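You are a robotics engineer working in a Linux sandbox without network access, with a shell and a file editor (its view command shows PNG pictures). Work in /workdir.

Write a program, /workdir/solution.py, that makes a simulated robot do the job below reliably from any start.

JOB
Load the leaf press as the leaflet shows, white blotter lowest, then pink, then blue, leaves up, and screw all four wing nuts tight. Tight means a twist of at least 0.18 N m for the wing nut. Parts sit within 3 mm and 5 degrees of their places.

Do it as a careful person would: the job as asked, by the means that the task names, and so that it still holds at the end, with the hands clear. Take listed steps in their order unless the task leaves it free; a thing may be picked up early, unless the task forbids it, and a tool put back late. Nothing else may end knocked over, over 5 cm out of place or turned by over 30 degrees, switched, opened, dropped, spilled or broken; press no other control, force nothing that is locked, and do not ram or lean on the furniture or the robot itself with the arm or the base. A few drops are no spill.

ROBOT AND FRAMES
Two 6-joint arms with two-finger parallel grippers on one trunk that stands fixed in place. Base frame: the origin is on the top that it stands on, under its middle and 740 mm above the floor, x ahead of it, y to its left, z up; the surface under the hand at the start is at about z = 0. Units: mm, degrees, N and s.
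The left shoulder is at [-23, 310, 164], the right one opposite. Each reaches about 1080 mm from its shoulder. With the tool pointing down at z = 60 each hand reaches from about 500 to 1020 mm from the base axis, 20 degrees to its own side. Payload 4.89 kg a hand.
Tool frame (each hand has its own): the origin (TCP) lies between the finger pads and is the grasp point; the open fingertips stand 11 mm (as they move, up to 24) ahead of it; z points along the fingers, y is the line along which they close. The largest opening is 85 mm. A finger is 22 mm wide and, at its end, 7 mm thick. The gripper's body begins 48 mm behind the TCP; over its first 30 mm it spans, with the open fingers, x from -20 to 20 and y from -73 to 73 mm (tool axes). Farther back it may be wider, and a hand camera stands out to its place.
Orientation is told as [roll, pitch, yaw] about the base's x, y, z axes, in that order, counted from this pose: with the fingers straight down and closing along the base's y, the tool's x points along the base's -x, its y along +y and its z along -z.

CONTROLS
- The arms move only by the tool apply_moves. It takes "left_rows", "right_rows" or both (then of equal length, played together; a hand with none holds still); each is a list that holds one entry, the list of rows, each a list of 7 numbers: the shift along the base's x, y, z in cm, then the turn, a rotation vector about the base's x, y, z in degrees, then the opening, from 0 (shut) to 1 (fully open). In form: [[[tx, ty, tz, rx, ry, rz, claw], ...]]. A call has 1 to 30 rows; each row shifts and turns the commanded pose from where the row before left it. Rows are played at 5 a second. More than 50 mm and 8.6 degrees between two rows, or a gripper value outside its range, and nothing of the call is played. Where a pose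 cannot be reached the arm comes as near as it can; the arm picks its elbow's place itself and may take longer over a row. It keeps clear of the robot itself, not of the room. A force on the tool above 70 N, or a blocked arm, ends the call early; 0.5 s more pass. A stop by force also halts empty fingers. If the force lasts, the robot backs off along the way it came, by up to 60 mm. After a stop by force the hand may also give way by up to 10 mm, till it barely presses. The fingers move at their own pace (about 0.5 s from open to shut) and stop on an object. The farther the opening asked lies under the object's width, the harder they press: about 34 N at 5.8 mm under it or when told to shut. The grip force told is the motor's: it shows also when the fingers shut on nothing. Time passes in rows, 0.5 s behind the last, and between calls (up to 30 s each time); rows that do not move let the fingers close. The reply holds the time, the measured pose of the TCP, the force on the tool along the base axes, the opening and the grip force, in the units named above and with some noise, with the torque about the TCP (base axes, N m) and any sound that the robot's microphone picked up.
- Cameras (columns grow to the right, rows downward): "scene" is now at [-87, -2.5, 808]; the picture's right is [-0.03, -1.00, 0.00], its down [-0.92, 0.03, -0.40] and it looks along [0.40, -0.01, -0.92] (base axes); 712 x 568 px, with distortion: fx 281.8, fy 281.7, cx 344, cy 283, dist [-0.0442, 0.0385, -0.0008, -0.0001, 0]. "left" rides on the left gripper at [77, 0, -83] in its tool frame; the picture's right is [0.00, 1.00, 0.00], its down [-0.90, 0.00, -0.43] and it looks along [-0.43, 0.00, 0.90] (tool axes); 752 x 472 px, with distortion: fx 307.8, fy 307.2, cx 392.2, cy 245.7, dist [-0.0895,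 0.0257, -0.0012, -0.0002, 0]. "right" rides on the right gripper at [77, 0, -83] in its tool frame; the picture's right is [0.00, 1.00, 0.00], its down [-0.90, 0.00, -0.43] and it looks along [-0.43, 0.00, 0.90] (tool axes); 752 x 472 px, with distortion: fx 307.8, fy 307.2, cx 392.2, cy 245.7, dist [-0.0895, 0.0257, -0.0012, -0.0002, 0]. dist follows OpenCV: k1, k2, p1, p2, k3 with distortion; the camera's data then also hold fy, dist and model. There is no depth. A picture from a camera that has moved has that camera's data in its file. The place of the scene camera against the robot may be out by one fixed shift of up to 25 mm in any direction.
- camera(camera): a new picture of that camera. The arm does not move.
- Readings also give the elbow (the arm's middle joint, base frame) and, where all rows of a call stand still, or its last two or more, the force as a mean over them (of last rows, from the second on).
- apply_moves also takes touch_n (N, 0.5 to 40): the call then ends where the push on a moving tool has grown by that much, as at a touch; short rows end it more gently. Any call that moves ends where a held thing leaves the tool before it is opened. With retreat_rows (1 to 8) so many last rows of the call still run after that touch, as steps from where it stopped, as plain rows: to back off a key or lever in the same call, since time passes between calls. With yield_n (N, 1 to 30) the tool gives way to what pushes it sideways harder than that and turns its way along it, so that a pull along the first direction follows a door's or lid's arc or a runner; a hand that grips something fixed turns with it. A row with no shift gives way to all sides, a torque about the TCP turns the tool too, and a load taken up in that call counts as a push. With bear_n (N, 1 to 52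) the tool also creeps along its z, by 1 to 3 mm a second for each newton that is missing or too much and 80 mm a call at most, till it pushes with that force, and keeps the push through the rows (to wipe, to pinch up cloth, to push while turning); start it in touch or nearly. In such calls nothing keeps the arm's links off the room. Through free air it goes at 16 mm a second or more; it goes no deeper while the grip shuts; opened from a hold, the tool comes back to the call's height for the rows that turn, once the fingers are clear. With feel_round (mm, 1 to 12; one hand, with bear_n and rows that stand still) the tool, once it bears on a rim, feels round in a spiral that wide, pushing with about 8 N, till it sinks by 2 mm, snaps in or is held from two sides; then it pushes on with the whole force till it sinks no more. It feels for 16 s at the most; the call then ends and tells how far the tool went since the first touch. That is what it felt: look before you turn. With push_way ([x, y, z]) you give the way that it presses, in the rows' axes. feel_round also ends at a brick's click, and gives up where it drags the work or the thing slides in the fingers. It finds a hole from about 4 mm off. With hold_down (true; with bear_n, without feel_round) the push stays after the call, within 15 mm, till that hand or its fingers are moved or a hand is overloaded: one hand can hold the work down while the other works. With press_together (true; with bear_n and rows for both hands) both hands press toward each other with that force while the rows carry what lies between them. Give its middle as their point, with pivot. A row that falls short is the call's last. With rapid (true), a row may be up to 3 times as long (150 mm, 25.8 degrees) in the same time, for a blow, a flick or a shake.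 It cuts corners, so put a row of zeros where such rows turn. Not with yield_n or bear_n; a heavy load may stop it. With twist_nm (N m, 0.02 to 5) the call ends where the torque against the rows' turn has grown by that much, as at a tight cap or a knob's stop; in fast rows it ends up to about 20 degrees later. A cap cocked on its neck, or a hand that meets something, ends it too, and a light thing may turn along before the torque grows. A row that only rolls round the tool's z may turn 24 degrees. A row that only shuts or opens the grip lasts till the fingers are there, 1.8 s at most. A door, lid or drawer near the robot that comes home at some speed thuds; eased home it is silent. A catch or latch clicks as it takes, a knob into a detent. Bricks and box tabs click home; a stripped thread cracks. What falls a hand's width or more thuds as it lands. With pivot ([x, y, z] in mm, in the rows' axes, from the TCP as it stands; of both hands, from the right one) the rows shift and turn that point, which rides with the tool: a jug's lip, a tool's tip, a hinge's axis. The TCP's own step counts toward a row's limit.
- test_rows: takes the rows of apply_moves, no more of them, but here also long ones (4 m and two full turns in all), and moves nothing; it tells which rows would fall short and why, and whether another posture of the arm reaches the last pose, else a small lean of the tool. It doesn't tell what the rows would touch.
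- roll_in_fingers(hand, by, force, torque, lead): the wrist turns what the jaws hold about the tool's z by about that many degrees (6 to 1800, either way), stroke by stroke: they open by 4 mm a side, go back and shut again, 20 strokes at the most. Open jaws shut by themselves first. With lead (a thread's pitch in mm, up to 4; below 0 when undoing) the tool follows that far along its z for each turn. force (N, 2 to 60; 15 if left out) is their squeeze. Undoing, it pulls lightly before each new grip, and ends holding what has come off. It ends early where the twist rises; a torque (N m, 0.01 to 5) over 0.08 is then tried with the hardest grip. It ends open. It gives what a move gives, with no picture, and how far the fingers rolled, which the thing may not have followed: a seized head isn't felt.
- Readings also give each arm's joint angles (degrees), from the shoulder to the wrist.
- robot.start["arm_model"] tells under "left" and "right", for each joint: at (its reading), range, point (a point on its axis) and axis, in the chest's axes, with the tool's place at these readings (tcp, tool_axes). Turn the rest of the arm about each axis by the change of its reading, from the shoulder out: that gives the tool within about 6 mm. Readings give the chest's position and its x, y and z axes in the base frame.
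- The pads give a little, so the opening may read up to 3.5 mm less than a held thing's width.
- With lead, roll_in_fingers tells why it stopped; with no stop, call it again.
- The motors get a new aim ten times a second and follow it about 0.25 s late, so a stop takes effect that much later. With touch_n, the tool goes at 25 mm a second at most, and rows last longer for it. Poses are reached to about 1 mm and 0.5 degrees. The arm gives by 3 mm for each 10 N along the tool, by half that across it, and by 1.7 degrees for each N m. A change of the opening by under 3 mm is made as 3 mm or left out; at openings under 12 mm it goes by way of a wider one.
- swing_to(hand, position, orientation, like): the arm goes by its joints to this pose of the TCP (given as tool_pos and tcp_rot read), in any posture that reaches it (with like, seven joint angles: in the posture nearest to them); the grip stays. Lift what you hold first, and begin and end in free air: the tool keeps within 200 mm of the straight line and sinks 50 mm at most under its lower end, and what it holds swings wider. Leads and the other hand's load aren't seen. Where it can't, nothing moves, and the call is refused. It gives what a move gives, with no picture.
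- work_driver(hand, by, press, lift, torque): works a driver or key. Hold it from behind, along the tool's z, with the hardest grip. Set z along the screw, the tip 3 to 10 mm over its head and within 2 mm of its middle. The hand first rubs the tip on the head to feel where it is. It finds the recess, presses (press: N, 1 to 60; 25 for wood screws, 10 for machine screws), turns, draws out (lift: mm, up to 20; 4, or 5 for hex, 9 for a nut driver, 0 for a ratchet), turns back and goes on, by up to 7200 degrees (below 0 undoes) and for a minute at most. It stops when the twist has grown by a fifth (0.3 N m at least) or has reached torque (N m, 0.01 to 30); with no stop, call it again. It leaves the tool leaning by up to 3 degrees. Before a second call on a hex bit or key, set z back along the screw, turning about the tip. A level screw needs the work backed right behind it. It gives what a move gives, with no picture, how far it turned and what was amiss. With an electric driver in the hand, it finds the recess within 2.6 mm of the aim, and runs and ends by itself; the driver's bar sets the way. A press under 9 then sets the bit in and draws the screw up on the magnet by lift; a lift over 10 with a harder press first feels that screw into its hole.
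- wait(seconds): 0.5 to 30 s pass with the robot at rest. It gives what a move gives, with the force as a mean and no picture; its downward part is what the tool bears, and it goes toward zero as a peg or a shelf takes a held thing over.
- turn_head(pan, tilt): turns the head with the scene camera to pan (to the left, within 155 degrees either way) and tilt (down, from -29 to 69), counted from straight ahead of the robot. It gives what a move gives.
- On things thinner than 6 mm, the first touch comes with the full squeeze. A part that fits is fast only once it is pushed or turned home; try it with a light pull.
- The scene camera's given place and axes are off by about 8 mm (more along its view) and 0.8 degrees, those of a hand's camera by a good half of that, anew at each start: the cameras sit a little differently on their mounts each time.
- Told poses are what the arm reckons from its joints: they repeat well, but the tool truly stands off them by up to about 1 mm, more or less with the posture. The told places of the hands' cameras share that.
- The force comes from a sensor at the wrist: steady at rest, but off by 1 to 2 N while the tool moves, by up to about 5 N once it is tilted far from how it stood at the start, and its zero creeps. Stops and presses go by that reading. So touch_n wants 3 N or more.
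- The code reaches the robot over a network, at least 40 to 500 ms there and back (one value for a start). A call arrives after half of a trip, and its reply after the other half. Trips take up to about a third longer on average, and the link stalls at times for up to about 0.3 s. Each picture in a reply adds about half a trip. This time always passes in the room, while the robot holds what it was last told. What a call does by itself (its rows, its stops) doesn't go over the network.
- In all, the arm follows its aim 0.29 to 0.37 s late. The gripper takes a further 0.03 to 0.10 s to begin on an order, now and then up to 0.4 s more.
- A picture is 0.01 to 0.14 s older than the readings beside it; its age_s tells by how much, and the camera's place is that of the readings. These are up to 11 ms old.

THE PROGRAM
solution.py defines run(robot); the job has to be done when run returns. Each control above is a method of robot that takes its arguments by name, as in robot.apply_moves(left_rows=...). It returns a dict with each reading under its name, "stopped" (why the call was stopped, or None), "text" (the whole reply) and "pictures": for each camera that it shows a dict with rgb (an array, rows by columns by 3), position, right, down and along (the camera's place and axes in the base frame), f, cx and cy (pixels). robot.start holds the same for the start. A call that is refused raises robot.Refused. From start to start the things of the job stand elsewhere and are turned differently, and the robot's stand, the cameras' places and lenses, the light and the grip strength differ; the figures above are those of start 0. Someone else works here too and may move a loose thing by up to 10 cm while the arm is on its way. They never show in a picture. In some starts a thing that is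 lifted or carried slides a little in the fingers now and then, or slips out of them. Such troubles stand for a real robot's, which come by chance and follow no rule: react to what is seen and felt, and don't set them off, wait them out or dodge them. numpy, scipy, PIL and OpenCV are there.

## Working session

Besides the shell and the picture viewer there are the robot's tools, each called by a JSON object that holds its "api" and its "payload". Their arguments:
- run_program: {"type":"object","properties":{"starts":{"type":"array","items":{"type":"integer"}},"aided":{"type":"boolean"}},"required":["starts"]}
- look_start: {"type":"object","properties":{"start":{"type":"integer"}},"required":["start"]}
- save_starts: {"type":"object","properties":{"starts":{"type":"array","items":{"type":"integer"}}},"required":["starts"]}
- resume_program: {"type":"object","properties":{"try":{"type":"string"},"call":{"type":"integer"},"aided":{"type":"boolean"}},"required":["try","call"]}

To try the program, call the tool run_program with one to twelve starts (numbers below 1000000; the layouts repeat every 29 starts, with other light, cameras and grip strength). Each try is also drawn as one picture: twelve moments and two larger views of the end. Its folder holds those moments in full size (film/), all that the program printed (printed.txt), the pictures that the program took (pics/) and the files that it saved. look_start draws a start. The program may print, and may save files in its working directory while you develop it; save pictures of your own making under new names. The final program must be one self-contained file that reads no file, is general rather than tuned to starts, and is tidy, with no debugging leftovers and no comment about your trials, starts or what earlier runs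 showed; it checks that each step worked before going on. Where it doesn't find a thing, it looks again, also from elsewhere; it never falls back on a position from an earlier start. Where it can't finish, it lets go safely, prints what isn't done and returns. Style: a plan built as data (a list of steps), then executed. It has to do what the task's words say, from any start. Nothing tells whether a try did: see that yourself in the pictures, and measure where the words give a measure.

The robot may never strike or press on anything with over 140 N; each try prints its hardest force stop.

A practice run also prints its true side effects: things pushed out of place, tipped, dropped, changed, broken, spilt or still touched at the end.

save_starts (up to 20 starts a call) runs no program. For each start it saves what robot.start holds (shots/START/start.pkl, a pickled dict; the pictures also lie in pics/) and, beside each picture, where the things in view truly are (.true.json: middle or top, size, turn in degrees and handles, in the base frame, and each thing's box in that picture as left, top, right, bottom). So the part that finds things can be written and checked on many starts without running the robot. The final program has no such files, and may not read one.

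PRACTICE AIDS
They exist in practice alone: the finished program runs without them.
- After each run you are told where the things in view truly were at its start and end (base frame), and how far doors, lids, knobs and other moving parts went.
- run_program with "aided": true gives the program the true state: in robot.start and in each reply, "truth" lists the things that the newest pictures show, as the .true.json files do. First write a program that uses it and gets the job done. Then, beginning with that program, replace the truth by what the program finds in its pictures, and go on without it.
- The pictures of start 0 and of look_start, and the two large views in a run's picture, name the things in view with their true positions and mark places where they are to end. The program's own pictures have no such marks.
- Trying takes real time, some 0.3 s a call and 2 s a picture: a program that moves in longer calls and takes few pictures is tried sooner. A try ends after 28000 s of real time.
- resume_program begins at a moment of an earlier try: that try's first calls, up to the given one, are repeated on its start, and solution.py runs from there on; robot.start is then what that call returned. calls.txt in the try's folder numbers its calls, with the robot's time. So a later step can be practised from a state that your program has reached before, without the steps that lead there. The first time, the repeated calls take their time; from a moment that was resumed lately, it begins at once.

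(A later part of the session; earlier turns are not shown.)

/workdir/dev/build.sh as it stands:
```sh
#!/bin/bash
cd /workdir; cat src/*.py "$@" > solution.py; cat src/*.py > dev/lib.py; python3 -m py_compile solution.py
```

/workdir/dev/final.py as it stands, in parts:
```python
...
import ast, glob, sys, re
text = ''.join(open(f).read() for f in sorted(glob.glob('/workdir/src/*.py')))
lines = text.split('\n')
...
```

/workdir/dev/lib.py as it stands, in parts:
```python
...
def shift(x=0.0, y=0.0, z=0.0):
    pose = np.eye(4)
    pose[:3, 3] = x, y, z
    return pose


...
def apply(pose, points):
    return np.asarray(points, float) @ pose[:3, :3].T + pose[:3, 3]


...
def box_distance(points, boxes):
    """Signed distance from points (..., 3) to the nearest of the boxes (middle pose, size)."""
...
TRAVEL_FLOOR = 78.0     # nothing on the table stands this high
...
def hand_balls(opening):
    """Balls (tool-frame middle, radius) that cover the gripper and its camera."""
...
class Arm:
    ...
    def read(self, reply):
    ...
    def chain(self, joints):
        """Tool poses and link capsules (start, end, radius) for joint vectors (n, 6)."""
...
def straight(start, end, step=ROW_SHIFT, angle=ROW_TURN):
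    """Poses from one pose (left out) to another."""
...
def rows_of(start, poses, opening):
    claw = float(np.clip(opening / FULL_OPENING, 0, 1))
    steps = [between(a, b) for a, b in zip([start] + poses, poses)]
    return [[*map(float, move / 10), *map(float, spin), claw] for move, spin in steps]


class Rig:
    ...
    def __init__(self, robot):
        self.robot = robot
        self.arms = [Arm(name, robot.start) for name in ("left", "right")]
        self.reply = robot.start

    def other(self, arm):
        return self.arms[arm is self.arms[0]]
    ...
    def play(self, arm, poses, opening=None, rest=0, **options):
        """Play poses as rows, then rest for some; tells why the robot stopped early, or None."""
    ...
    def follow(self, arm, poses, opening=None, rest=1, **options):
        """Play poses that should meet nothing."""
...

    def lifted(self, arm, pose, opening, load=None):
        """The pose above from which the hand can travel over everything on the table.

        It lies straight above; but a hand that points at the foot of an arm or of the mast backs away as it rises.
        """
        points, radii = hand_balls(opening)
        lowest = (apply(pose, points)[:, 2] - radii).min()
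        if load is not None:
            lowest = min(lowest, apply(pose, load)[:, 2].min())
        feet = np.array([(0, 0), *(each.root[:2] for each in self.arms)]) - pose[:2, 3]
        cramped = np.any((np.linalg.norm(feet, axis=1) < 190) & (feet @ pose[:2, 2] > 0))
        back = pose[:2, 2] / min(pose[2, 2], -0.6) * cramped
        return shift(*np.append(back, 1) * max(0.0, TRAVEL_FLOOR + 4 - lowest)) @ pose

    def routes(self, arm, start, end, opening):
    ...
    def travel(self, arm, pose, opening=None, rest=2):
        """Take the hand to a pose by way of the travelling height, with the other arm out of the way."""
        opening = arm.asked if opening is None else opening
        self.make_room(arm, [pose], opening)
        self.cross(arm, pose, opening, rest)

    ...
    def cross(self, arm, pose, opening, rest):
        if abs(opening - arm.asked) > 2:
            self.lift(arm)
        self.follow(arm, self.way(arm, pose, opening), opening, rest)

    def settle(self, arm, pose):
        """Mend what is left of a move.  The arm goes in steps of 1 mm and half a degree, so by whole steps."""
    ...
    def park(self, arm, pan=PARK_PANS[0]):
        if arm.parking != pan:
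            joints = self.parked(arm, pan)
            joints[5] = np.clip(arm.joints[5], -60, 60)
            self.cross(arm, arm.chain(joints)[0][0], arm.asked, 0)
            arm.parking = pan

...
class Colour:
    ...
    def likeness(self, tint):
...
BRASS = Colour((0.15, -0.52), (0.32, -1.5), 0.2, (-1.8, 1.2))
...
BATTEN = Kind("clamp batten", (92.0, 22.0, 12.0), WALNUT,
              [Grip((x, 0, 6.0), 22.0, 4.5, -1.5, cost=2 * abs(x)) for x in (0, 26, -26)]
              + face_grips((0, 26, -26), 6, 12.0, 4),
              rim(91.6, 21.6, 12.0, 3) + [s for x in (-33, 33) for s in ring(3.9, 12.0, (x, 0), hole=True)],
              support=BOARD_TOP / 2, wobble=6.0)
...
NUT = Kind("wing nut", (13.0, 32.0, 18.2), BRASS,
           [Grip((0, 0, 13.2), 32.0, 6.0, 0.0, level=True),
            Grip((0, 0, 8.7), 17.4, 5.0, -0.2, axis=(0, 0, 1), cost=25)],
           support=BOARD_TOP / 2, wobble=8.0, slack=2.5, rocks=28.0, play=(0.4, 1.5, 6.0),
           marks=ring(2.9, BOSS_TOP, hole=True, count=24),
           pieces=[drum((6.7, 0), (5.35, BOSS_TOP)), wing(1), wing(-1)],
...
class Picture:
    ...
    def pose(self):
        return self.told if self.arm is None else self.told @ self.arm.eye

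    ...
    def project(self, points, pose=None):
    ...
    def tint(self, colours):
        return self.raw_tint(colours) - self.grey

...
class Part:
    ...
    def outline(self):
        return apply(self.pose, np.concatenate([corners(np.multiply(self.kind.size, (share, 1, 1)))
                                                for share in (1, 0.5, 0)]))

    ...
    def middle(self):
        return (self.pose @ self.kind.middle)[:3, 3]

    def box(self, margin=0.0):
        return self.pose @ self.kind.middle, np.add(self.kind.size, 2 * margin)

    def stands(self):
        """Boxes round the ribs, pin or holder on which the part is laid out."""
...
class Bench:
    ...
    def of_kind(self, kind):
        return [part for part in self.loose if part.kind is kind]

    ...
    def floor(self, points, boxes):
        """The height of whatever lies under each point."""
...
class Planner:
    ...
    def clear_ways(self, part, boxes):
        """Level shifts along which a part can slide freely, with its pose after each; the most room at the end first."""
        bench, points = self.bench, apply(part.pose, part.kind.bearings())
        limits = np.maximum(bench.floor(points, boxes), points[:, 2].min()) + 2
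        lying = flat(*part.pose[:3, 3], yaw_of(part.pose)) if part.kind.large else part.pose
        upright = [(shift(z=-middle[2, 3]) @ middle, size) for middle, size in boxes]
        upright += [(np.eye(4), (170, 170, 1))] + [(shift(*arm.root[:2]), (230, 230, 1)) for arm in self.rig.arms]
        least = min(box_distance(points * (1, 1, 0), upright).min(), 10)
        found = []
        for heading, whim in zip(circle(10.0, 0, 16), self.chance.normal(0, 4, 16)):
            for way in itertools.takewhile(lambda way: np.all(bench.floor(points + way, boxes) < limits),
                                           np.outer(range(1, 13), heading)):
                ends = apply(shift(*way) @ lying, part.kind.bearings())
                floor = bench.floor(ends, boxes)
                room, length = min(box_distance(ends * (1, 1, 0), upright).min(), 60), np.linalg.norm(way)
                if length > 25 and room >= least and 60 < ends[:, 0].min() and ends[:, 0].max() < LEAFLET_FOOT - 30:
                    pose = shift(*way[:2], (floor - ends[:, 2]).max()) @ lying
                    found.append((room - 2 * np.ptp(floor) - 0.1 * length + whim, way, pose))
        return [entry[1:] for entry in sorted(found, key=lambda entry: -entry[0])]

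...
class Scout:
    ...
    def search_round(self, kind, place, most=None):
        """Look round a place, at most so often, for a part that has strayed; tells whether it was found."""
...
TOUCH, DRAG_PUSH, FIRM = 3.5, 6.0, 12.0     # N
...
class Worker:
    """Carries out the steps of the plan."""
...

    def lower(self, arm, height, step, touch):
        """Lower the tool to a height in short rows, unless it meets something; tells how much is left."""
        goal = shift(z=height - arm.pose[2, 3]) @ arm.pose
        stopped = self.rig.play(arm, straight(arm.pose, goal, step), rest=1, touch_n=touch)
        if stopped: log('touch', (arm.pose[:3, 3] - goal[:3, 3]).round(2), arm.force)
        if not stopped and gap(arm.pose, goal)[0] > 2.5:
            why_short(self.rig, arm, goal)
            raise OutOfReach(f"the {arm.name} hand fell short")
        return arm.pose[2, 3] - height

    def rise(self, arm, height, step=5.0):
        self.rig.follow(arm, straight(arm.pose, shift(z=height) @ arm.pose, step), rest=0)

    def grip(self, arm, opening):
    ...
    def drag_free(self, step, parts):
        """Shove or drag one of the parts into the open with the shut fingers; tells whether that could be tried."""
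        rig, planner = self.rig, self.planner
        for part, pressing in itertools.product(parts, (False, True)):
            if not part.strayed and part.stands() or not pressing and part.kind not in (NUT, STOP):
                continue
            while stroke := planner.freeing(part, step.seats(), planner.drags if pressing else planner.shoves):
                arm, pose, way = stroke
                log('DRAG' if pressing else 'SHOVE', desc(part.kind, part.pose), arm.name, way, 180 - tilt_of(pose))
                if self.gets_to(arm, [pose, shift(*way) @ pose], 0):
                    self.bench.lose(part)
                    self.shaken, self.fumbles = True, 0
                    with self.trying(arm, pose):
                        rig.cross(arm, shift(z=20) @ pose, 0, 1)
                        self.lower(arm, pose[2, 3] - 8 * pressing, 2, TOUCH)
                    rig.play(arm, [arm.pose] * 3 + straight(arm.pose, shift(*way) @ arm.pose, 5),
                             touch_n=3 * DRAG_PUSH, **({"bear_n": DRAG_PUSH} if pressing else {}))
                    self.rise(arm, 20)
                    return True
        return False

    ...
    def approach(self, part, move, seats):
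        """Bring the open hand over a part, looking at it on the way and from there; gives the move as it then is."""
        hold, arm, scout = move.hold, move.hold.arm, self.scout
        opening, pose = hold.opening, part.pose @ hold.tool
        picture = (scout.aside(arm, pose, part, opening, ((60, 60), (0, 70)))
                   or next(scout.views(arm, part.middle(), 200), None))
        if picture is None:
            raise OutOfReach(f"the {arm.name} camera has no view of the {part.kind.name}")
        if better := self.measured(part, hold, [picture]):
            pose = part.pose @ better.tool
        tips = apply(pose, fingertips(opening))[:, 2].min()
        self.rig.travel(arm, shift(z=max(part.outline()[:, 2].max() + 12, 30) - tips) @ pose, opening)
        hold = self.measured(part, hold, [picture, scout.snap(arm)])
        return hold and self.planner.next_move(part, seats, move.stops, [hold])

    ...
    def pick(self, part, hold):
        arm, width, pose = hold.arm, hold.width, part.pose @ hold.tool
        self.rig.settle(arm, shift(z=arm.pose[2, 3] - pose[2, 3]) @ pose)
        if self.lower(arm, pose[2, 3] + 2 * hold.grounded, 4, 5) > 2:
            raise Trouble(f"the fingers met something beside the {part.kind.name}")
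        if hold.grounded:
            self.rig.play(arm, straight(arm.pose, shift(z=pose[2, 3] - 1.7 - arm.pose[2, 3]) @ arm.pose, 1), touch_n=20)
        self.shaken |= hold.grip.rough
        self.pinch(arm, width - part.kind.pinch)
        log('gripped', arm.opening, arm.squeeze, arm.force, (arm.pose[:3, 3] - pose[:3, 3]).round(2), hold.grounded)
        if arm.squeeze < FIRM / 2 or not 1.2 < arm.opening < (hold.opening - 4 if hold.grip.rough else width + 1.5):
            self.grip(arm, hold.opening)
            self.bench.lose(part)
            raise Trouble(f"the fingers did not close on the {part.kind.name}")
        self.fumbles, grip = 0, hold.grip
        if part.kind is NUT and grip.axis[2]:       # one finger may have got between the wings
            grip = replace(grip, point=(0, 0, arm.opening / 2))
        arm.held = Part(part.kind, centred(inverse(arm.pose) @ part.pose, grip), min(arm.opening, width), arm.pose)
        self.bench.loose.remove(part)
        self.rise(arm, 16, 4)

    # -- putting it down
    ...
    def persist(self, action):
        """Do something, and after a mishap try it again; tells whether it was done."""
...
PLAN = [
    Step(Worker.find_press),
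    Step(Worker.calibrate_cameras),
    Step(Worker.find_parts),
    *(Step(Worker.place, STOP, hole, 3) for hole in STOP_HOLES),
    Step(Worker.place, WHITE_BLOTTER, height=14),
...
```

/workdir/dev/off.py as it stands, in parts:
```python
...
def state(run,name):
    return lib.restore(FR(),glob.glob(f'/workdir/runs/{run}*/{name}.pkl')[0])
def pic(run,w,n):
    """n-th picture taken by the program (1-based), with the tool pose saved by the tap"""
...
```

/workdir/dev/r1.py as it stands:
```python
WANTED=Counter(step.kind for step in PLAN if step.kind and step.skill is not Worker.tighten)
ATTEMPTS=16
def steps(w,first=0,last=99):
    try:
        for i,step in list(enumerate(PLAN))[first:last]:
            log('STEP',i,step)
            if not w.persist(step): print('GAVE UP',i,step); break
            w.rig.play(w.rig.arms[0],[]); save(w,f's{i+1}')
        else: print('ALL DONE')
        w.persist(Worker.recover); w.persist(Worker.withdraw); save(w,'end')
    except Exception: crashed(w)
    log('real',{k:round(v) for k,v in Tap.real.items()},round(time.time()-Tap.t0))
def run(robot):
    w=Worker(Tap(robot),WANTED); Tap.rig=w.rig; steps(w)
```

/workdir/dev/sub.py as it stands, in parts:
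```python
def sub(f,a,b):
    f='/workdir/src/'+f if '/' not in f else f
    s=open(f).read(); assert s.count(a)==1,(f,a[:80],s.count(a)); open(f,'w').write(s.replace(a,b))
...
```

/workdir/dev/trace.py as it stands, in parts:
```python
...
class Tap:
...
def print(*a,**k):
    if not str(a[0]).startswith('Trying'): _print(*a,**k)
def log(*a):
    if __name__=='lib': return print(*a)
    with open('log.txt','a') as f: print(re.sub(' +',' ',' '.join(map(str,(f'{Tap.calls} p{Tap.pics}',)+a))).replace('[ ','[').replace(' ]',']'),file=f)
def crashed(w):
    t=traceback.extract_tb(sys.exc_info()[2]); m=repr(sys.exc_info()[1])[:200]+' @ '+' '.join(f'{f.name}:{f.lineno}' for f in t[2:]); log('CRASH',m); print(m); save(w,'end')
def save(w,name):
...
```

```bash
cd /workdir && cp -r src /tmp/src_064 && cat > /tmp/ed.py <<'EOF'
from sub import *
sub('src/20_motion.py','''    def lifted(self, arm, pose, opening, load=None):
        """The pose above from which the hand can travel over everything on the table.

        It lies straight above; but a hand that points at the foot of an arm or of the mast backs away as it rises.
        """
        points, radii = hand_balls(opening)
        lowest = (apply(pose, points)[:, 2] - radii).min()
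        if load is not None:
            lowest = min(lowest, apply(pose, load)[:, 2].min())
        feet = np.array([(0, 0), *(each.root[:2] for each in self.arms)]) - pose[:2, 3]
        cramped = np.any((np.linalg.norm(feet, axis=1) < 190) & (feet @ pose[:2, 2] > 0))
        back = pose[:2, 2] / min(pose[2, 2], -0.6) * cramped
        return shift(*np.append(back, 1) * max(0.0, TRAVEL_FLOOR + 4 - lowest)) @ pose
''','''    def upward(self, pose):
        """The shift by which a hand gains a mm in height.  If it points at a foot nearby, it backs away as it rises."""
        feet = self.feet - pose[:3, 3] * (1, 1, 0)
        cramped = np.any((np.linalg.norm(feet, axis=1) < 190) & (feet @ pose[:3, 2] > 0))
        return np.append(pose[:2, 2] / min(pose[2, 2], -0.6) * cramped, 1)

    def raised(self, pose, height):
        return shift(*self.upward(pose) * height) @ pose

    def lifted(self, pose, opening, load=None):
        """The pose above from which the hand can travel over everything on the table."""
        points, radii = hand_balls(opening)
        lowest = (apply(pose, points)[:, 2] - radii).min()
        if load is not None:
            lowest = min(lowest, apply(pose, load)[:, 2].min())
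        return self.raised(pose, max(0.0, TRAVEL_FLOOR + 4 - lowest))
''')
sub('src/20_motion.py','''        self.reply = robot.start

''','''        self.feet = np.array([(0, 0, 0), *(arm.root * (1, 1, 0) for arm in self.arms)])     # the mast's and the arms'
        self.reply = robot.start

''')
import re,glob
for f in glob.glob('src/*.py'):
    t=open(f).read(); u=re.sub(r'lifted\(arm, ', 'lifted(', t)
    if u!=t: open(f,'w').write(u)
sub('src/55_planner.py','''            for raised in (pose, shift(z=25) @ pose, shift(z=25) @ self.rig.lifted(pose, opening)):''',
'''            for raised in (pose, self.rig.raised(pose, 25), shift(z=25) @ self.rig.lifted(pose, opening)):''')
sub('src/55_planner.py','''        upright += [(np.eye(4), (170, 170, 1))] + [(shift(*arm.root[:2]), (230, 230, 1)) for arm in self.rig.arms]
        least = min(box_distance(points * (1, 1, 0), upright).min(), 10)
''','''
        def room_at(places):
            to_feet = np.linalg.norm(places[:, None, :2] - self.rig.feet[:, :2], axis=-1) - (95, 125, 125)
            return min(box_distance(places * (1, 1, 0), upright).min(), to_feet.min(), 60)
        least = min(room_at(points) + 5, 10)
''')
sub('src/55_planner.py','''                floor = bench.floor(ends, boxes)
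                room, length = min(box_distance(ends * (1, 1, 0), upright).min(), 60), np.linalg.norm(way)
''','''                floor, room, length = bench.floor(ends, boxes), room_at(ends), np.linalg.norm(way)
''')
sub('src/70_skills.py','''    def lower(self, arm, height, step, touch):
        """Lower the tool to a height in short rows, unless it meets something; tells how much is left."""
        goal = shift(z=height - arm.pose[2, 3]) @ arm.pose
''','''    def lower(self, arm, height, step, touch, upward=Z):
        """Lower the tool to a height in short rows, unless it meets something; tells how much is left."""
        goal = shift(*upward * (height - arm.pose[2, 3])) @ arm.pose
''')
sub('src/70_skills.py','''    def rise(self, arm, height, step=5.0):
        self.rig.follow(arm, straight(arm.pose, shift(z=height) @ arm.pose, step), rest=0)
''','''    def rise(self, arm, height, step=5.0, upward=Z):
        self.rig.follow(arm, straight(arm.pose, shift(*upward * height) @ arm.pose, step), rest=0)
''')
sub('src/70_skills.py','''                        rig.cross(arm, shift(z=20) @ pose, 0, 1)
                        self.lower(arm, pose[2, 3] - 8 * pressing, 2, TOUCH)
''','''                        rig.cross(arm, rig.raised(pose, 20), 0, 1)
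                        self.lower(arm, pose[2, 3] - 8 * pressing, 2, TOUCH, rig.upward(pose))
''')
sub('src/70_skills.py','''                    self.rise(arm, 20)
                    return True''','''                    self.rise(arm, 20, upward=rig.upward(arm.pose))
                    return True''')
sub('src/70_skills.py','''        self.rig.travel(arm, shift(z=max(part.outline()[:, 2].max() + 12, 30) - tips) @ pose, opening)''',
'''        self.rig.travel(arm, self.rig.raised(pose, max(part.outline()[:, 2].max() + 12, 30) - tips), opening)''')
sub('src/70_skills.py','''        self.rig.settle(arm, shift(z=arm.pose[2, 3] - pose[2, 3]) @ pose)
        if self.lower(arm, pose[2, 3] + 2 * hold.grounded, 4, 5) > 2:
''','''        upward = self.rig.upward(pose)
        self.rig.settle(arm, self.rig.raised(pose, arm.pose[2, 3] - pose[2, 3]))
        if self.lower(arm, pose[2, 3] + 2 * hold.grounded, 4, 5, upward) > 2:
''')
sub('src/70_skills.py','''        self.rise(arm, 16, 4)
''','''        self.rise(arm, 16, 4, upward)
''')
EOF
dev/py /tmp/ed.py; grep -n "lifted(" src/*.py dev/*.py | grep -v lib.py | cut -c1-140
```

```text
src/20_motion.py:101:    def lifted(self, pose, opening, load=None):
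src/20_motion.py:154:        above = [self.lifted(place, opening, arm.load()) for place in (arm.pose, pose)]
src/20_motion.py:178:        above = self.lifted(arm.pose, arm.opening, arm.load())
src/20_motion.py:186:        other, above = self.other(arm), self.lifted(arm.pose, arm.opening, arm.load())
src/20_motion.py:243:        joints = [arm.solve(place) for pose in poses for place in (pose, self.lifted(pose, opening))]
src/55_planner.py:65:            for raised in (pose, self.rig.raised(pose, 25), shift(z=25) @ self.rig.lifted(pose, opening)):
src/60_looking.py:21:        pose = rig.lifted(pose, FULL_OPENING)
src/60_looking.py:71:            place = self.rig.lifted(place, opening, arm.load())
```

```bash
cd /workdir && cat > dev/n2.py <<'EOF'
ATTEMPTS=10
def run(robot):
    """only the nut that is nearest to a foot"""
    w=Worker(Tap(robot),WANTED); Tap.rig=w.rig
    try:
        for i,step in list(enumerate(PLAN[:3]))+[(18,replace(PLAN[18],skill=Worker.place))]:
            log('STEP',i,step)
            if not w.persist(step): print('GAVE UP',i,step); break
            w.rig.play(w.rig.arms[0],[])
            if i==2:
                b=w.bench; room=lambda p:(np.linalg.norm(w.rig.feet-p.middle(),axis=1)-(95,125,125)).min()
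                nuts=sorted(b.of_kind(NUT),key=room); log('nuts',[(p.middle().round(),round(room(p))) for p in nuts])
                for p in nuts[int(room(nuts[0])<20):]: b.stands.append(p.box(1)); b.loose.remove(p)
                if not b.of_kind(NUT): w.scout.search_round(NUT,np.array([40,-330,10.]))
            save(w,f's{i+1}')
        else: print('ALL DONE')
        w.persist(Worker.recover); w.persist(Worker.withdraw); save(w,'end')
    except Exception: crashed(w)
EOF
dev/build.sh dev/trace.py dev/r1.py dev/n2.py
```

```text
(no output)
```

{"api": "run_program", "payload": {"starts": [56,11]}}

```text
start 56: the program ran to its end; ended at 352 s after 167 calls; force stops 0; side effects: none; picture: runs/065_start56/film.png
truly, at the start (base frame, mm): leaf press base middle [221.0, 14.0, 34.0], turned -18.0 degrees; end stop middle [301.0, 257.0, 29.0], turned -87.0 degrees; end stop middle [259.0, 230.0, 29.0], turned -87.0 degrees; ivy blotter middle [419.0, 261.0, 16.0], turned 3.0 degrees; drying card middle [434.0, -361.0, 16.0], turned 2.0 degrees; fern blotter middle [410.0, 437.0, 16.0], turned 3.0 degrees; drying card middle [429.0, -185.0, 16.0], turned 2.0 degrees; willow blotter middle [415.0, 349.0, 16.0], turned 3.0 degrees; drying card middle [431.0, -273.0, 16.0], turned 2.0 degrees; pressing plate middle [270.0, 383.0, 19.0], turned -87.0 degrees; clamp batten middle [294.0, -266.0, 12.0], turned 85.0 degrees; clamp batten middle [68.0, -218.0, 6.0], turned 57.0 degrees; wide washer middle [199.0, 442.0, 15.0], turned -87.0 degrees; wide washer middle [202.0, 392.0, 15.0], turned -87.0 degrees; wide washer middle [205.0, 343.0, 15.0], turned -87.0 degrees; wide washer middle [207.0, 293.0, 15.0], turned -87.0 degrees
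truly, at the end (base frame, mm): leaf press base middle [221.0, 13.0, 34.0], turned -18.0 degrees; end stop middle [301.0, 257.0, 29.0], turned -87.0 degrees; end stop middle [259.0, 230.0, 29.0], turned -87.0 degrees; ivy blotter middle [419.0, 261.0, 16.0], turned 3.0 degrees; drying card middle [434.0, -361.0, 16.0], turned 2.0 degrees; fern blotter middle [410.0, 437.0, 16.0], turned 3.0 degrees; drying card middle [429.0, -185.0, 16.0], turned 2.0 degrees; willow blotter middle [415.0, 349.0, 16.0], turned 3.0 degrees; drying card middle [431.0, -273.0, 16.0], turned 2.0 degrees; pressing plate middle [270.0, 383.0, 19.0], turned -87.0 degrees; clamp batten middle [294.0, -266.0, 12.0], turned 85.0 degrees; clamp batten middle [68.0, -218.0, 6.0], turned 57.0 degrees; wide washer middle [199.0, 442.0, 15.0], turned -87.0 degrees; wide washer middle [202.0, 392.0, 15.0], turned -87.0 degrees; wide washer middle [205.0, 343.0, 15.0], turned -87.0 degrees; wide washer middle [207.0, 293.0, 15.0], turned -87.0 degrees
ALL DONE

start 11: the program ran to its end; ended at 263 s after 140 calls; force stops 0; side effects: none; picture: runs/065_start11/film.png
truly, at the start (base frame, mm): leaf press base middle [216.0, -51.0, 34.0], turned 6.0 degrees; end stop middle [269.0, 173.0, 29.0], turned -104.0 degrees; end stop middle [221.0, 161.0, 29.0], turned -104.0 degrees; ivy blotter middle [383.0, 142.0, 16.0], turned -14.0 degrees; drying card middle [425.0, -408.0, 16.0], turned 0.0 degrees; fern blotter middle [427.0, 312.0, 16.0], turned -14.0 degrees; drying card middle [425.0, -232.0, 16.0], turned 0.0 degrees; willow blotter middle [405.0, 227.0, 16.0], turned -14.0 degrees; drying card middle [425.0, -320.0, 16.0], turned 0.0 degrees; pressing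 plate middle [278.0, 303.0, 19.0], turned -104.0 degrees; clamp batten middle [283.0, -258.0, 12.0], turned 88.0 degrees; clamp batten middle [14.0, -186.0, 6.0], turned 95.0 degrees; wide washer middle [228.0, 381.0, 15.0], turned -104.0 degrees; wide washer middle [215.0, 333.0, 15.0], turned -104.0 degrees; wide washer middle [203.0, 284.0, 15.0], turned -104.0 degrees; wide washer middle [190.0, 236.0, 15.0], turned -104.0 degrees
truly, at the end (base frame, mm): leaf press base middle [216.0, -51.0, 34.0], turned 6.0 degrees; end stop middle [269.0, 173.0, 29.0], turned -104.0 degrees; end stop middle [221.0, 161.0, 29.0], turned -104.0 degrees; ivy blotter middle [383.0, 142.0, 16.0], turned -14.0 degrees; drying card middle [425.0, -408.0, 16.0], turned 0.0 degrees; fern blotter middle [427.0, 312.0, 16.0], turned -14.0 degrees; drying card middle [425.0, -232.0, 16.0], turned 0.0 degrees; willow blotter middle [405.0, 227.0, 16.0], turned -14.0 degrees; drying card middle [425.0, -320.0, 16.0], turned 0.0 degrees; pressing plate middle [278.0, 303.0, 19.0], turned -104.0 degrees; clamp batten middle [283.0, -258.0, 12.0], turned 88.0 degrees; clamp batten middle [14.0, -186.0, 6.0], turned 95.0 degrees; wide washer middle [228.0, 381.0, 15.0], turned -104.0 degrees; wide washer middle [215.0, 333.0, 15.0], turned -104.0 degrees; wide washer middle [203.0, 284.0, 15.0], turned -104.0 degrees; wide washer middle [190.0, 236.0, 15.0], turned -104.0 degrees
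ALL DONE
```

```bash
cd /workdir; for d in runs/065*; do echo $d; sed -n '/ nuts /,$p' $d/log.txt | grep -v "refit\| press \|held \[" | cut -c1-200; done
```

```text
runs/065_start11
88 p22 nuts [(array([60., -284., 7.]), 11), (array([223., -414., 11.]), 38), (array([151., -262., 8.]), 57), (array([209., -193., 13.]), 147)]
88 p22 174s saved s3
88 p22 STEP 18 place: wing nut at (50.0, 33.0), 63 mm up
88 p22 move [60.3 -284. 6.5] yaw -129.4 tilt 91.2 right -32 False 1 0
95 p23 seen 1 [60. -284.1 6.7] yaw -166.7 tilt 90.4 q 0.97 s 1.00 c 1.00
98 p24 seen 2 [59.9 -284.1 6.5] yaw -145.7 tilt 90.5 q 0.92 s 1.00 c 0.99
102 p24 gripped 32.0 18.7 [0.2 1.5 2.1] [0. 0.1 0.7] False
108 p25 touch [-0.1 -0.2 2.3] [-0.6 0.7 1.3]
110 p25 move [133. -174. 9.] yaw 180.0 tilt 0.0 right -10 False 0 0
116 p26 seen 1 [133.5 -173.8 9.3] yaw 179.9 tilt 1.6 q 0.99 s 1.00 c 0.98
119 p27 seen 2 [133.4 -174. 8.8] yaw 179.7 tilt 1.1 q 0.95 s 1.00 c 0.98
121 p27 gripped 32.0 16.7 [-0.6 0.3 0.1] [0. 0.6 -0.4] False
129 p29 lined [-0.1 0.1 0.1] [0.1 -0. 0.2]
133 p30 touch [0. -0.2 3.] [-0.1 -0.3 -0.1]
133 p30 sunk 0.0 drop 0.0
137 p31 placed [49.2 33.5 73.5] yaw -0.5 tilt 0.2 q 0.97 s 1.00 c 0.94
138 p31 255s saved s19
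140 p31 262s saved end
runs/065_start56
88 p22 nuts [(array([166., -266., 8.]), 62), (array([152., -149., 6.]), 118), (array([284., -191., 13.]), 195), (array([505., -731., 7.]), 418)]
95 p24 candidate wing nut 0.81 [166.1 -265.5 7.1] yaw -112.4 tilt 87.0
95 p24 209s saved s3
95 p24 STEP 18 place: wing nut at (50.0, 33.0), 63 mm up
95 p24 DRAG [166.1 -265.5 7.1] yaw -112.4 tilt 87.0 left [-23. 55.4 0.] 0.0
102 p24 touch [-0.1 0. 7.6] [-0.1 -0.4 1.]
112 p26 candidate wing nut 0.92 [157.1 -251.6 9.3] yaw 117.2 tilt 2.5
115 p27 move [157.1 -251.6 9.3] yaw 117.2 tilt 2.5 right 32 False 1 0
122 p28 seen 1 [157.2 -251.1 9.3] yaw 116.6 tilt 1.6 q 0.88 s 1.00 c 0.99
125 p29 seen 2 [157.3 -250.9 9.4] yaw 117.1 tilt 0.3 q 0.71 s 1.00 c 0.98
128 p29 gripped 32.0 18.3 [-0.7 -0.2 1.3] [0.7 -0.1 -0.2] False
134 p30 touch [-0.2 -0.1 1.8] [1. -0.1 0.3]
136 p30 move [199. -96. 9.1] yaw 30.0 tilt 0.0 right 0 False 0 0
141 p31 seen 1 [198.7 -95.9 9.2] yaw 29.5 tilt 1.2 q 0.85 s 1.00 c 0.93
144 p32 seen 2 [198.7 -96.1 8.7] yaw 29.7 tilt 0.6 q 0.83 s 1.00 c 0.93
147 p32 gripped 32.0 17.9 [-0.2 0.2 0.3] [0.2 -0.2 0.] False
155 p34 lined [-0. 0.1 0.2] [-0.6 -0.5 -0.2]
159 p35 touch [-0.4 -0.1 3.] [-0.4 -0.4 0.4]
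159 p35 sunk 0.0 drop 0.0
163 p36 placed [50.2 33.4 71.7] yaw 0.4 tilt 0.3 q 0.89 s 1.00 c 0.89
164 p36 343s saved s19
167 p36 352s saved end
```

```bash
cd /workdir && cat > dev/n2.py <<'EOF'
ATTEMPTS=10
def run(robot):
    """only the nut that is nearest to a foot"""
    w=Worker(Tap(robot),WANTED); Tap.rig=w.rig
    try:
        for i,step in list(enumerate(PLAN[:3]))+[(18,replace(PLAN[18],skill=Worker.place))]:
            log('STEP',i,step)
            if not w.persist(step): print('GAVE UP',i,step); break
            w.rig.play(w.rig.arms[0],[])
            if i==2:
                b=w.bench; room=lambda p:(np.linalg.norm(w.rig.feet-p.middle(),axis=1)-(95,125,125)).min()
                if min(map(room,b.of_kind(NUT)))>25: w.scout.search_round(NUT,np.array([40,-330,10.]))
                nuts=sorted(b.of_kind(NUT),key=room); log('nuts',[(p.middle().round(),round(room(p))) for p in nuts])
                for p in nuts[1:]: b.stands.append(p.box(1)); b.loose.remove(p)
                for p in b.of_kind(BATTEN): b.stands.append(p.box(1)); b.loose.remove(p)
            save(w,f's{i+1}')
        else: print('ALL DONE')
        w.persist(Worker.recover); w.persist(Worker.withdraw); save(w,'end')
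    except Exception: crashed(w)
EOF
dev/build.sh dev/trace.py dev/r1.py dev/n2.py
```

```text
(no output)
```

{"api": "run_program", "payload": {"starts": [56,8]}}

```text
start 56: the program ran to its end; ended at 579 s after 280 calls; force stops 0; side effects: none; picture: runs/066_start56/film.png
truly, at the start (base frame, mm): leaf press base middle [221.0, 14.0, 34.0], turned -18.0 degrees; end stop middle [301.0, 257.0, 29.0], turned -87.0 degrees; end stop middle [259.0, 230.0, 29.0], turned -87.0 degrees; ivy blotter middle [419.0, 261.0, 16.0], turned 3.0 degrees; drying card middle [434.0, -361.0, 16.0], turned 2.0 degrees; fern blotter middle [410.0, 437.0, 16.0], turned 3.0 degrees; drying card middle [429.0, -185.0, 16.0], turned 2.0 degrees; willow blotter middle [415.0, 349.0, 16.0], turned 3.0 degrees; drying card middle [431.0, -273.0, 16.0], turned 2.0 degrees; pressing plate middle [270.0, 383.0, 19.0], turned -87.0 degrees; clamp batten middle [294.0, -266.0, 12.0], turned 85.0 degrees; clamp batten middle [68.0, -218.0, 6.0], turned 57.0 degrees; wide washer middle [199.0, 442.0, 15.0], turned -87.0 degrees; wide washer middle [202.0, 392.0, 15.0], turned -87.0 degrees; wide washer middle [205.0, 343.0, 15.0], turned -87.0 degrees; wide washer middle [207.0, 293.0, 15.0], turned -87.0 degrees
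truly, at the end (base frame, mm): leaf press base middle [221.0, 13.0, 34.0], turned -18.0 degrees; end stop middle [301.0, 257.0, 29.0], turned -87.0 degrees; end stop middle [259.0, 230.0, 29.0], turned -87.0 degrees; ivy blotter middle [419.0, 261.0, 16.0], turned 3.0 degrees; drying card middle [434.0, -361.0, 16.0], turned 2.0 degrees; fern blotter middle [410.0, 437.0, 16.0], turned 3.0 degrees; drying card middle [429.0, -185.0, 16.0], turned 2.0 degrees; willow blotter middle [415.0, 349.0, 16.0], turned 3.0 degrees; drying card middle [431.0, -273.0, 16.0], turned 2.0 degrees; pressing plate middle [270.0, 383.0, 19.0], turned -87.0 degrees; clamp batten middle [294.0, -266.0, 12.0], turned 85.0 degrees; clamp batten middle [68.0, -218.0, 6.0], turned 57.0 degrees; wide washer middle [199.0, 442.0, 15.0], turned -87.0 degrees; wide washer middle [202.0, 392.0, 15.0], turned -87.0 degrees; wide washer middle [205.0, 343.0, 15.0], turned -87.0 degrees; wide washer middle [207.0, 293.0, 15.0], turned -87.0 degrees
ALL DONE

start 8: the program ran to its end; ended at 628 s after 266 calls; force stops 0; side effects: none; picture: runs/066_start8/film.png
truly, at the start (base frame, mm): leaf press base middle [313.0, 223.0, 34.0], turned -137.0 degrees; end stop middle [296.0, 452.0, 29.0], turned -86.0 degrees; ivy blotter middle [414.0, 459.0, 16.0], turned 4.0 degrees; drying card middle [430.0, -153.0, 16.0], turned 0.0 degrees; fern blotter middle [400.0, 634.0, 16.0], turned 4.0 degrees; drying card middle [429.0, 23.0, 16.0], turned 0.0 degrees; willow blotter middle [407.0, 547.0, 16.0], turned 4.0 degrees; drying card middle [429.0, -65.0, 16.0], turned 0.0 degrees; pressing plate middle [262.0, 578.0, 19.0], turned -86.0 degrees; clamp batten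 middle [209.0, -19.0, 12.0], turned -94.0 degrees; clamp batten middle [235.0, -161.0, 12.0], turned -23.0 degrees; wide washer middle [190.0, 635.0, 15.0], turned -86.0 degrees; wide washer middle [193.0, 585.0, 15.0], turned -86.0 degrees; wide washer middle [197.0, 536.0, 15.0], turned -86.0 degrees; wide washer middle [201.0, 486.0, 15.0], turned -86.0 degrees; wing nut middle [155.0, 48.0, 7.0], turned -54.0 degrees
truly, at the end (base frame, mm): leaf press base middle [313.0, 223.0, 34.0], turned -137.0 degrees; end stop middle [296.0, 452.0, 29.0], turned -86.0 degrees; end stop middle [254.0, 425.0, 29.0], turned -86.0 degrees; ivy blotter middle [414.0, 459.0, 16.0], turned 4.0 degrees; drying card middle [430.0, -153.0, 16.0], turned 0.0 degrees; fern blotter middle [400.0, 634.0, 16.0], turned 4.0 degrees; drying card middle [429.0, 23.0, 16.0], turned 0.0 degrees; willow blotter middle [407.0, 547.0, 16.0], turned 4.0 degrees; drying card middle [429.0, -65.0, 16.0], turned 0.0 degrees; pressing plate middle [262.0, 578.0, 19.0], turned -86.0 degrees; clamp batten middle [209.0, -19.0, 12.0], turned -94.0 degrees; clamp batten middle [235.0, -161.0, 12.0], turned -23.0 degrees; wide washer middle [190.0, 635.0, 15.0], turned -86.0 degrees; wide washer middle [197.0, 536.0, 15.0], turned -86.0 degrees; wide washer middle [201.0, 486.0, 15.0], turned -86.0 degrees; wing nut middle [153.0, 50.0, 6.0], turned -54.0 degrees
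ALL DONE
```

```bash
cd /workdir; for d in runs/066*; do echo $d; sed -n '/ nuts /,$p' $d/log.txt | grep -v "refit\| press \|held \[" | cut -c1-200 | head -90; done
```

```text
runs/066_start56
95 p24 nuts [(array([47., -312., 6.]), -16), (array([166., -265., 7.]), 62), (array([152., -149., 6.]), 118), (array([284., -191., 13.]), 196), (array([502., -730., 7.]), 415)]
95 p24 213s saved s3
95 p24 STEP 18 place: wing nut at (50.0, 33.0), 63 mm up
95 p24 move [47.1 -311.6 6.] yaw 5.7 tilt 94.9 left -18 False 2 1
99 p24 vetoed
99 p24 move [47.1 -311.6 6.] yaw 5.7 tilt 94.9 right -32 False 2 1
106 p25 seen 1 [46.3 -310.5 6.9] yaw -154.8 tilt 88.5 q 0.75 s 1.00 c 0.98
109 p26 seen 2 [46.7 -312.3 6.4] yaw -24.8 tilt 91.1 q 0.69 s 1.00 c 0.97
112 p26 SHORT right [44.7 -306. 27.9] [6.2 -13. -21.3] [0. -0.1 0.1] q [74.2 -23.5 154.1 104.3 109. 148.1] other [-99.9 -12.2 107.7 95.5 90.1 24.2] own [13.3 28.8] right hand would fall short: row 1 (
112 p26 TROUBLE the right hand fell short
113 p26 move [46.7 -312.3 6.4] yaw -24.8 tilt 91.1 right 40 False 2 1
118 p27 seen 1 [46.7 -311.4 7.5] yaw -154.1 tilt 78.6 q 0.86 s 1.00 c 0.94
121 p28 seen 2 [46.3 -311.2 8.4] yaw -155.3 tilt 74.4 q 0.76 s 1.00 c 0.93
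125 p28 SHORT right [49.5 -299.1 32.7] [0.1 -8.8 -10.4] [-0. 0.1 -0.1] q [66.1 -9.4 149. 99.9 107.2 -43.1] other [-99.9 -12.2 107.7 95.5 90.1 24.2] own [19.1 28.6] right hand would fall short: row 1 (
125 p28 TROUBLE the right hand fell short
126 p28 move [46.3 -311.2 8.4] yaw -155.3 tilt 74.4 left -10 True 2 1
132 p28 vetoed
132 p28 move [46.3 -311.2 8.4] yaw -155.3 tilt 74.4 left -25 True 2 1
136 p28 vetoed
136 p28 move [46.3 -311.2 8.4] yaw -155.3 tilt 74.4 left 25 True 2 1
140 p28 vetoed
140 p28 move [46.3 -311.2 8.4] yaw -155.3 tilt 74.4 right 32 True 2 1
146 p28 vetoed
146 p28 move [46.3 -311.2 8.4] yaw -155.3 tilt 74.4 right -32 True 2 1
150 p28 vetoed
150 p28 move [46.3 -311.2 8.4] yaw -155.3 tilt 74.4 left -10 True 2 1
156 p28 vetoed
156 p28 move [46.3 -311.2 8.4] yaw -155.3 tilt 74.4 left -25 True 2 1
160 p28 vetoed
160 p28 move [46.3 -311.2 8.4] yaw -155.3 tilt 74.4 left 25 True 2 1
164 p28 vetoed
164 p28 move [46.3 -311.2 8.4] yaw -155.3 tilt 74.4 right 32 True 2 1
170 p28 vetoed
170 p28 move [46.3 -311.2 8.4] yaw -155.3 tilt 74.4 right -32 True 2 1
174 p28 vetoed
174 p28 SHOVE [46.3 -311.2 8.4] yaw -155.3 tilt 74.4 right [95.6 95.6 0.] 39.99999999999997
178 p28 SHOVE [46.3 -311.2 8.4] yaw -155.3 tilt 74.4 right [95.6 95.6 0.] 39.99999999999997
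182 p28 SHOVE [46.3 -311.2 8.4] yaw -155.3 tilt 74.4 right [74.4 74.4 0.] 58.0
186 p28 SHOVE [46.3 -311.2 8.4] yaw -155.3 tilt 74.4 left [84.3 34.9 0.] 24.99999999999997
194 p28 SHORT left [23.1 -310.5 48.1] [4.1 -8.6 -19.1] [0.2 -0.2 0.] q [85. 34.5 98.8 157.5 97.1 16.] other [-100.2 -12.4 107.8 95.4 89.8 -39.4] own [17.7 31.1] left hand would fall short: row 1 (row 
194 p28 TROUBLE the left hand fell short
201 p30 candidate wing nut 0.93 [46.7 -311.6 6.4] yaw -16.1 tilt 92.5
201 p30 move [46.7 -311.6 6.4] yaw -16.1 tilt 92.5 right -32 False 2 1
208 p30 vetoed
208 p30 move [46.7 -311.6 6.4] yaw -16.1 tilt 92.5 right 40 False 2 1
213 p31 seen 1 [46.8 -311.8 7.2] yaw 148.6 tilt 86.4 q 0.81 s 1.00 c 0.96
216 p32 seen 2 [46.6 -311.2 7.8] yaw 91.6 tilt 91.3 q 0.84 s 1.00 c 0.97
220 p32 weak 11.9 0.2
221 p32 weak 9.9 0.0
222 p32 gripped 9.2 17.6 [-0.8 0.3 1.4] [-0.6 0.2 0.5] False
229 p33 touch [0.9 0. 2.5] [-0.1 0.7 -0.8]
231 p33 move [193. -93. 6.5] yaw 30.0 tilt 90.0 right 32 False 1 0
236 p34 seen 1 [195. -93.1 6.8] yaw 117.7 tilt 89.2 q 0.91 s 1.00 c 0.97
239 p35 seen 2 [194.8 -93. 6.7] yaw 117.0 tilt 89.0 q 0.84 s 1.00 c 0.97
242 p35 gripped 31.7 18.5 [2. -0.8 6.6] [1.3 0. -0.4] True
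250 p36 move [193. -93. 9.1] yaw 30.0 tilt 0.0 right 0 False 0 0
255 p37 seen 1 [191.8 -93.4 9.2] yaw 28.5 tilt 0.6 q 0.84 s 1.00 c 0.93
258 p38 seen 2 [191.8 -93.4 9.1] yaw 28.7 tilt 0.3 q 0.83 s 1.00 c 0.93
260 p38 gripped 32.0 18.1 [-0.3 -0.1 1.] [0.3 -0.4 -0.3] False
268 p40 lined [-0.1 0. -0.3] [0.4 -0.1 0.1]
272 p41 touch [0. 0. 3.5] [-0.2 0.3 0.9]
272 p41 sunk 0.5 drop 0.0
276 p42 placed [49.8 33.1 71.9] yaw 0.0 tilt 0.2 q 0.89 s 1.00 c 0.86
277 p42 571s saved s19
280 p42 579s saved end
runs/066_start8
91 p22 nuts [(array([60., -63., 7.]), -8), (array([116., -34., 6.]), 26), (array([156., 47., 7.]), 68), (array([310., -37., 13.]), 217)]
91 p22 185s saved s3
91 p22 STEP 18 place: wing nut at (50.0, 33.0), 63 mm up
91 p22 move [60.3 -62.8 6.6] yaw -33.4 tilt 90.3 right -10 False 2 0
98 p23 seen 1 [60.2 -62.6 6.3] yaw -149.8 tilt 90.4 q 0.91 s 1.00 c 1.00
101 p24 seen 2 [60.3 -62.8 6.7] yaw -132.3 tilt 90.3 q 0.88 s 1.00 c 0.99
104 p24 gripped 32.0 17.3 [-0.4 0.5 1.5] [-0.2 0.2 0.2] False
112 p25 move [178. 123. 6.5] yaw 0.0 tilt 90.0 right 32 False 1 0
117 p26 seen 1 [178.3 125.1 6.3] yaw -101.0 tilt 93.0 q 0.92 s 1.00 c 0.30
117 p26 TROUBLE the wing nut is not where it was
123 p28 candidate wing nut 0.92 [155.4 47.4 6.7] yaw -64.7 tilt 89.5
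123 p28 DRAG [155.4 47.4 6.7] yaw -64.7 tilt 89.5 right [-38.3 92.4 0.] 0.0
129 p28 touch [0.3 0.5 7.6] [-0.9 0. 2.1]
138 p30 candidate wing nut 0.9 [178.5 124.9 6.7] yaw -91.1 tilt 90.3
141 p31 move [178.5 124.9 6.7] yaw -91.1 tilt 90.3 right 40 True 1 0
145 p32 seen 1 [178.4 125.3 6.4] yaw -99.7 tilt 92.6 q 0.90 s 1.00 c 0.30
145 p32 TROUBLE the wing nut is not where it was
151 p34 candidate wing nut 0.89 [153. 49.5 4.4] yaw -78.7 tilt 88.6
151 p34 TROUBLE no wing nut was found that a hand can take
157 p36 candidate wing nut 0.87 [114.9 -35.3 3.3] yaw -143.7 tilt 92.8
157 p36 TROUBLE no wing nut was found that a hand can take
163 p38 candidate wing nut 0.88 [115.5 -33.6 6.4] yaw -156.6 tilt 91.3
163 p38 DRAG [115.5 -33.6 6.4] yaw -156.6 tilt 91.3 left [-0. -100. 0.] 14.999999999999972
181 p40 candidate wing nut 0.91 [56. -96.6 5.7] yaw -150.7 tilt 115.9
184 p41 move [56. -96.6 5.7] yaw -150.7 tilt 115.9 left 58 True 1 0
188 p41 vetoed
188 p41 move [56. -96.6 5.7] yaw -150.7 tilt 115.9 right 58 True 1 0
194 p41 vetoed
194 p41 move [56. -96.6 5.7] yaw -150.7 tilt 115.9 right 0 True 2 0
198 p42 seen 1 [55.4 -96. 6.1] yaw -147.2 tilt 119.7 q 0.92 s 1.00 c 1.00
201 p43 seen 2 [55.4 -95.9 6.2] yaw -145.0 tilt 118.7 q 0.93 s 1.00 c 0.99
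203 p43 gripped 32.0 17.2 [-0.3 1.1 1.4] [-0.2 0.4 0.3] False
214 p44 move [115. 111. 6.5] yaw 150.0 tilt 90.0 right 50 False 1 0
219 p45 seen 1 [110.4 112.7 5.2] yaw -41.1 tilt 109.0 q 0.90 s 1.00 c 1.00
222 p46 seen 2 [110.5 112.8 5.8] yaw -30.6 tilt 118.4 q 0.86 s 1.00 c 0.96
225 p46 gripped 32.0 17.1 [0.1 1.2 0.6] [0.4 -0.3 0.1] False
235 p47 move [139. 186. 9.] yaw 120.0 tilt 0.0 right 0 False 0 0
240 p48 seen 1 [139.6 186.2 9.3] yaw 120.2 tilt 1.7 q 0.98 s 1.00 c 0.65
243 p49 seen 2 [139.8 186.2 8.9] yaw 120.2 tilt 1.0 q 0.94 s 1.00 c 0.64
246 p49 gripped 32.0 17.2 [-0.2 0.4 1.7] [-0.1 0.1 -0.5] False
254 p51 lined [0.1 -0.1 0.5] [0.4 0.1 -0.1]
258 p52 touch [-0.2 0.5 3.] [-0.6 1. 1.6]
258 p52 sunk -0.0 drop 0.0
262 p53 placed [49.2 32.9 73.7] yaw 0.9 tilt 0.3 q 0.98 s 1.00 c 0.95
263 p53 619s saved s19
266 p53 628s saved end
```

```bash
cd /workdir && cat > /tmp/q.py <<'EOF'
from off import *
w=state('066_start8','s19')
ims=[]
for n,P in ((26,(178,125,6)),(30,(178,125,6)),(32,(178,125,6)),(48,(139.6,186,9)),(49,(139.6,186,9)),(23,(60,-63,6))):
    p=pic('066_start8',w,n); im=np.uint8(p.rgb).copy()
    u=p.project(np.array(P,float)).astype(int); c=im[u[1]-40:u[1]+40,u[0]-40:u[0]+40]
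    t=p.tint(np.float32(c)); m=(t[...,1]<-.3)
    print(n,p.grey,np.percentile(t[m],(10,50,90),axis=0).round(2).tolist(), BRASS.likeness(t[m]).mean())
    ims.append(cv2.resize(c,None,fx=5,fy=5,interpolation=cv2.INTER_CUBIC))
cv2.imwrite('/tmp/v.png',np.vstack([np.hstack(ims[:3]),np.hstack(ims[3:])])[...,::-1])
EOF
dev/py /tmp/q.py
cat > dev/x5.py <<'EOF'
def run(robot):
    w=Worker(Tap(robot),Counter()); rig=Tap.rig=w.rig; L,R=rig.arms
    try:
        rig.park(R,100)
        P=L.chain(np.array([85,34.5,98.8,157.5,97.1,16.]))[0][0]
        rig.cross(L,rig.raised(P,90),60,1)
        for real in (85,43,28,0):
            rig.play(L,[],real,rest=2)
            for claw in (85,28,0):
                poses=[rig.raised(P,h) for h in range(60,-24,-3)]
                t=robot.test_rows(left_rows=[rows_of(L.pose,poses,claw)])['text']
                log(real,claw,' '.join(t.split())[:150])
        for step in (3,30):
            rig.play(L,straight(L.pose,rig.raised(P,60),10),0,rest=1)
            st=rig.play(L,straight(L.pose,rig.raised(P,-21),step),0,rest=1); log('real',step,st,L.pose[2,3]-P[2,3])
    except Exception: crashed(w)
EOF
dev/build.sh dev/trace.py dev/r1.py dev/x5.py
```

```text
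26 [-0.1 -0.1  5. ] [[0.14, -1.2, -0.79], [0.22, -0.84, -0.52], [0.29, -0.36, 0.14]] 0.936841035007694
30 [-0.1 -0.1  5.1] [[0.15, -0.96, -0.68], [0.22, -0.75, -0.34], [0.25, -0.4, -0.23]] 0.9625978160541827
32 [-0.1 -0.1  5.1] [[0.13, -1.26, -0.88], [0.23, -0.87, -0.56], [0.28, -0.37, 0.07]] 0.9346495674710084
48 [-0.1 -0.1  5. ] [[0.16, -1.26, -0.95], [0.24, -0.7, -0.57], [0.36, -0.35, -0.12]] 0.9001944777767151
49 [-0.1 -0.1  4.9] [[0.11, -1.27, -1.24], [0.23, -0.89, -0.85], [0.27, -0.42, 0.25]] 0.9416111713984682
23 [-0.1 -0.1  5.1] [[0.14, -1.05, -1.17], [0.18, -0.85, -0.74], [0.26, -0.5, -0.1]] 0.9466956569060049
```

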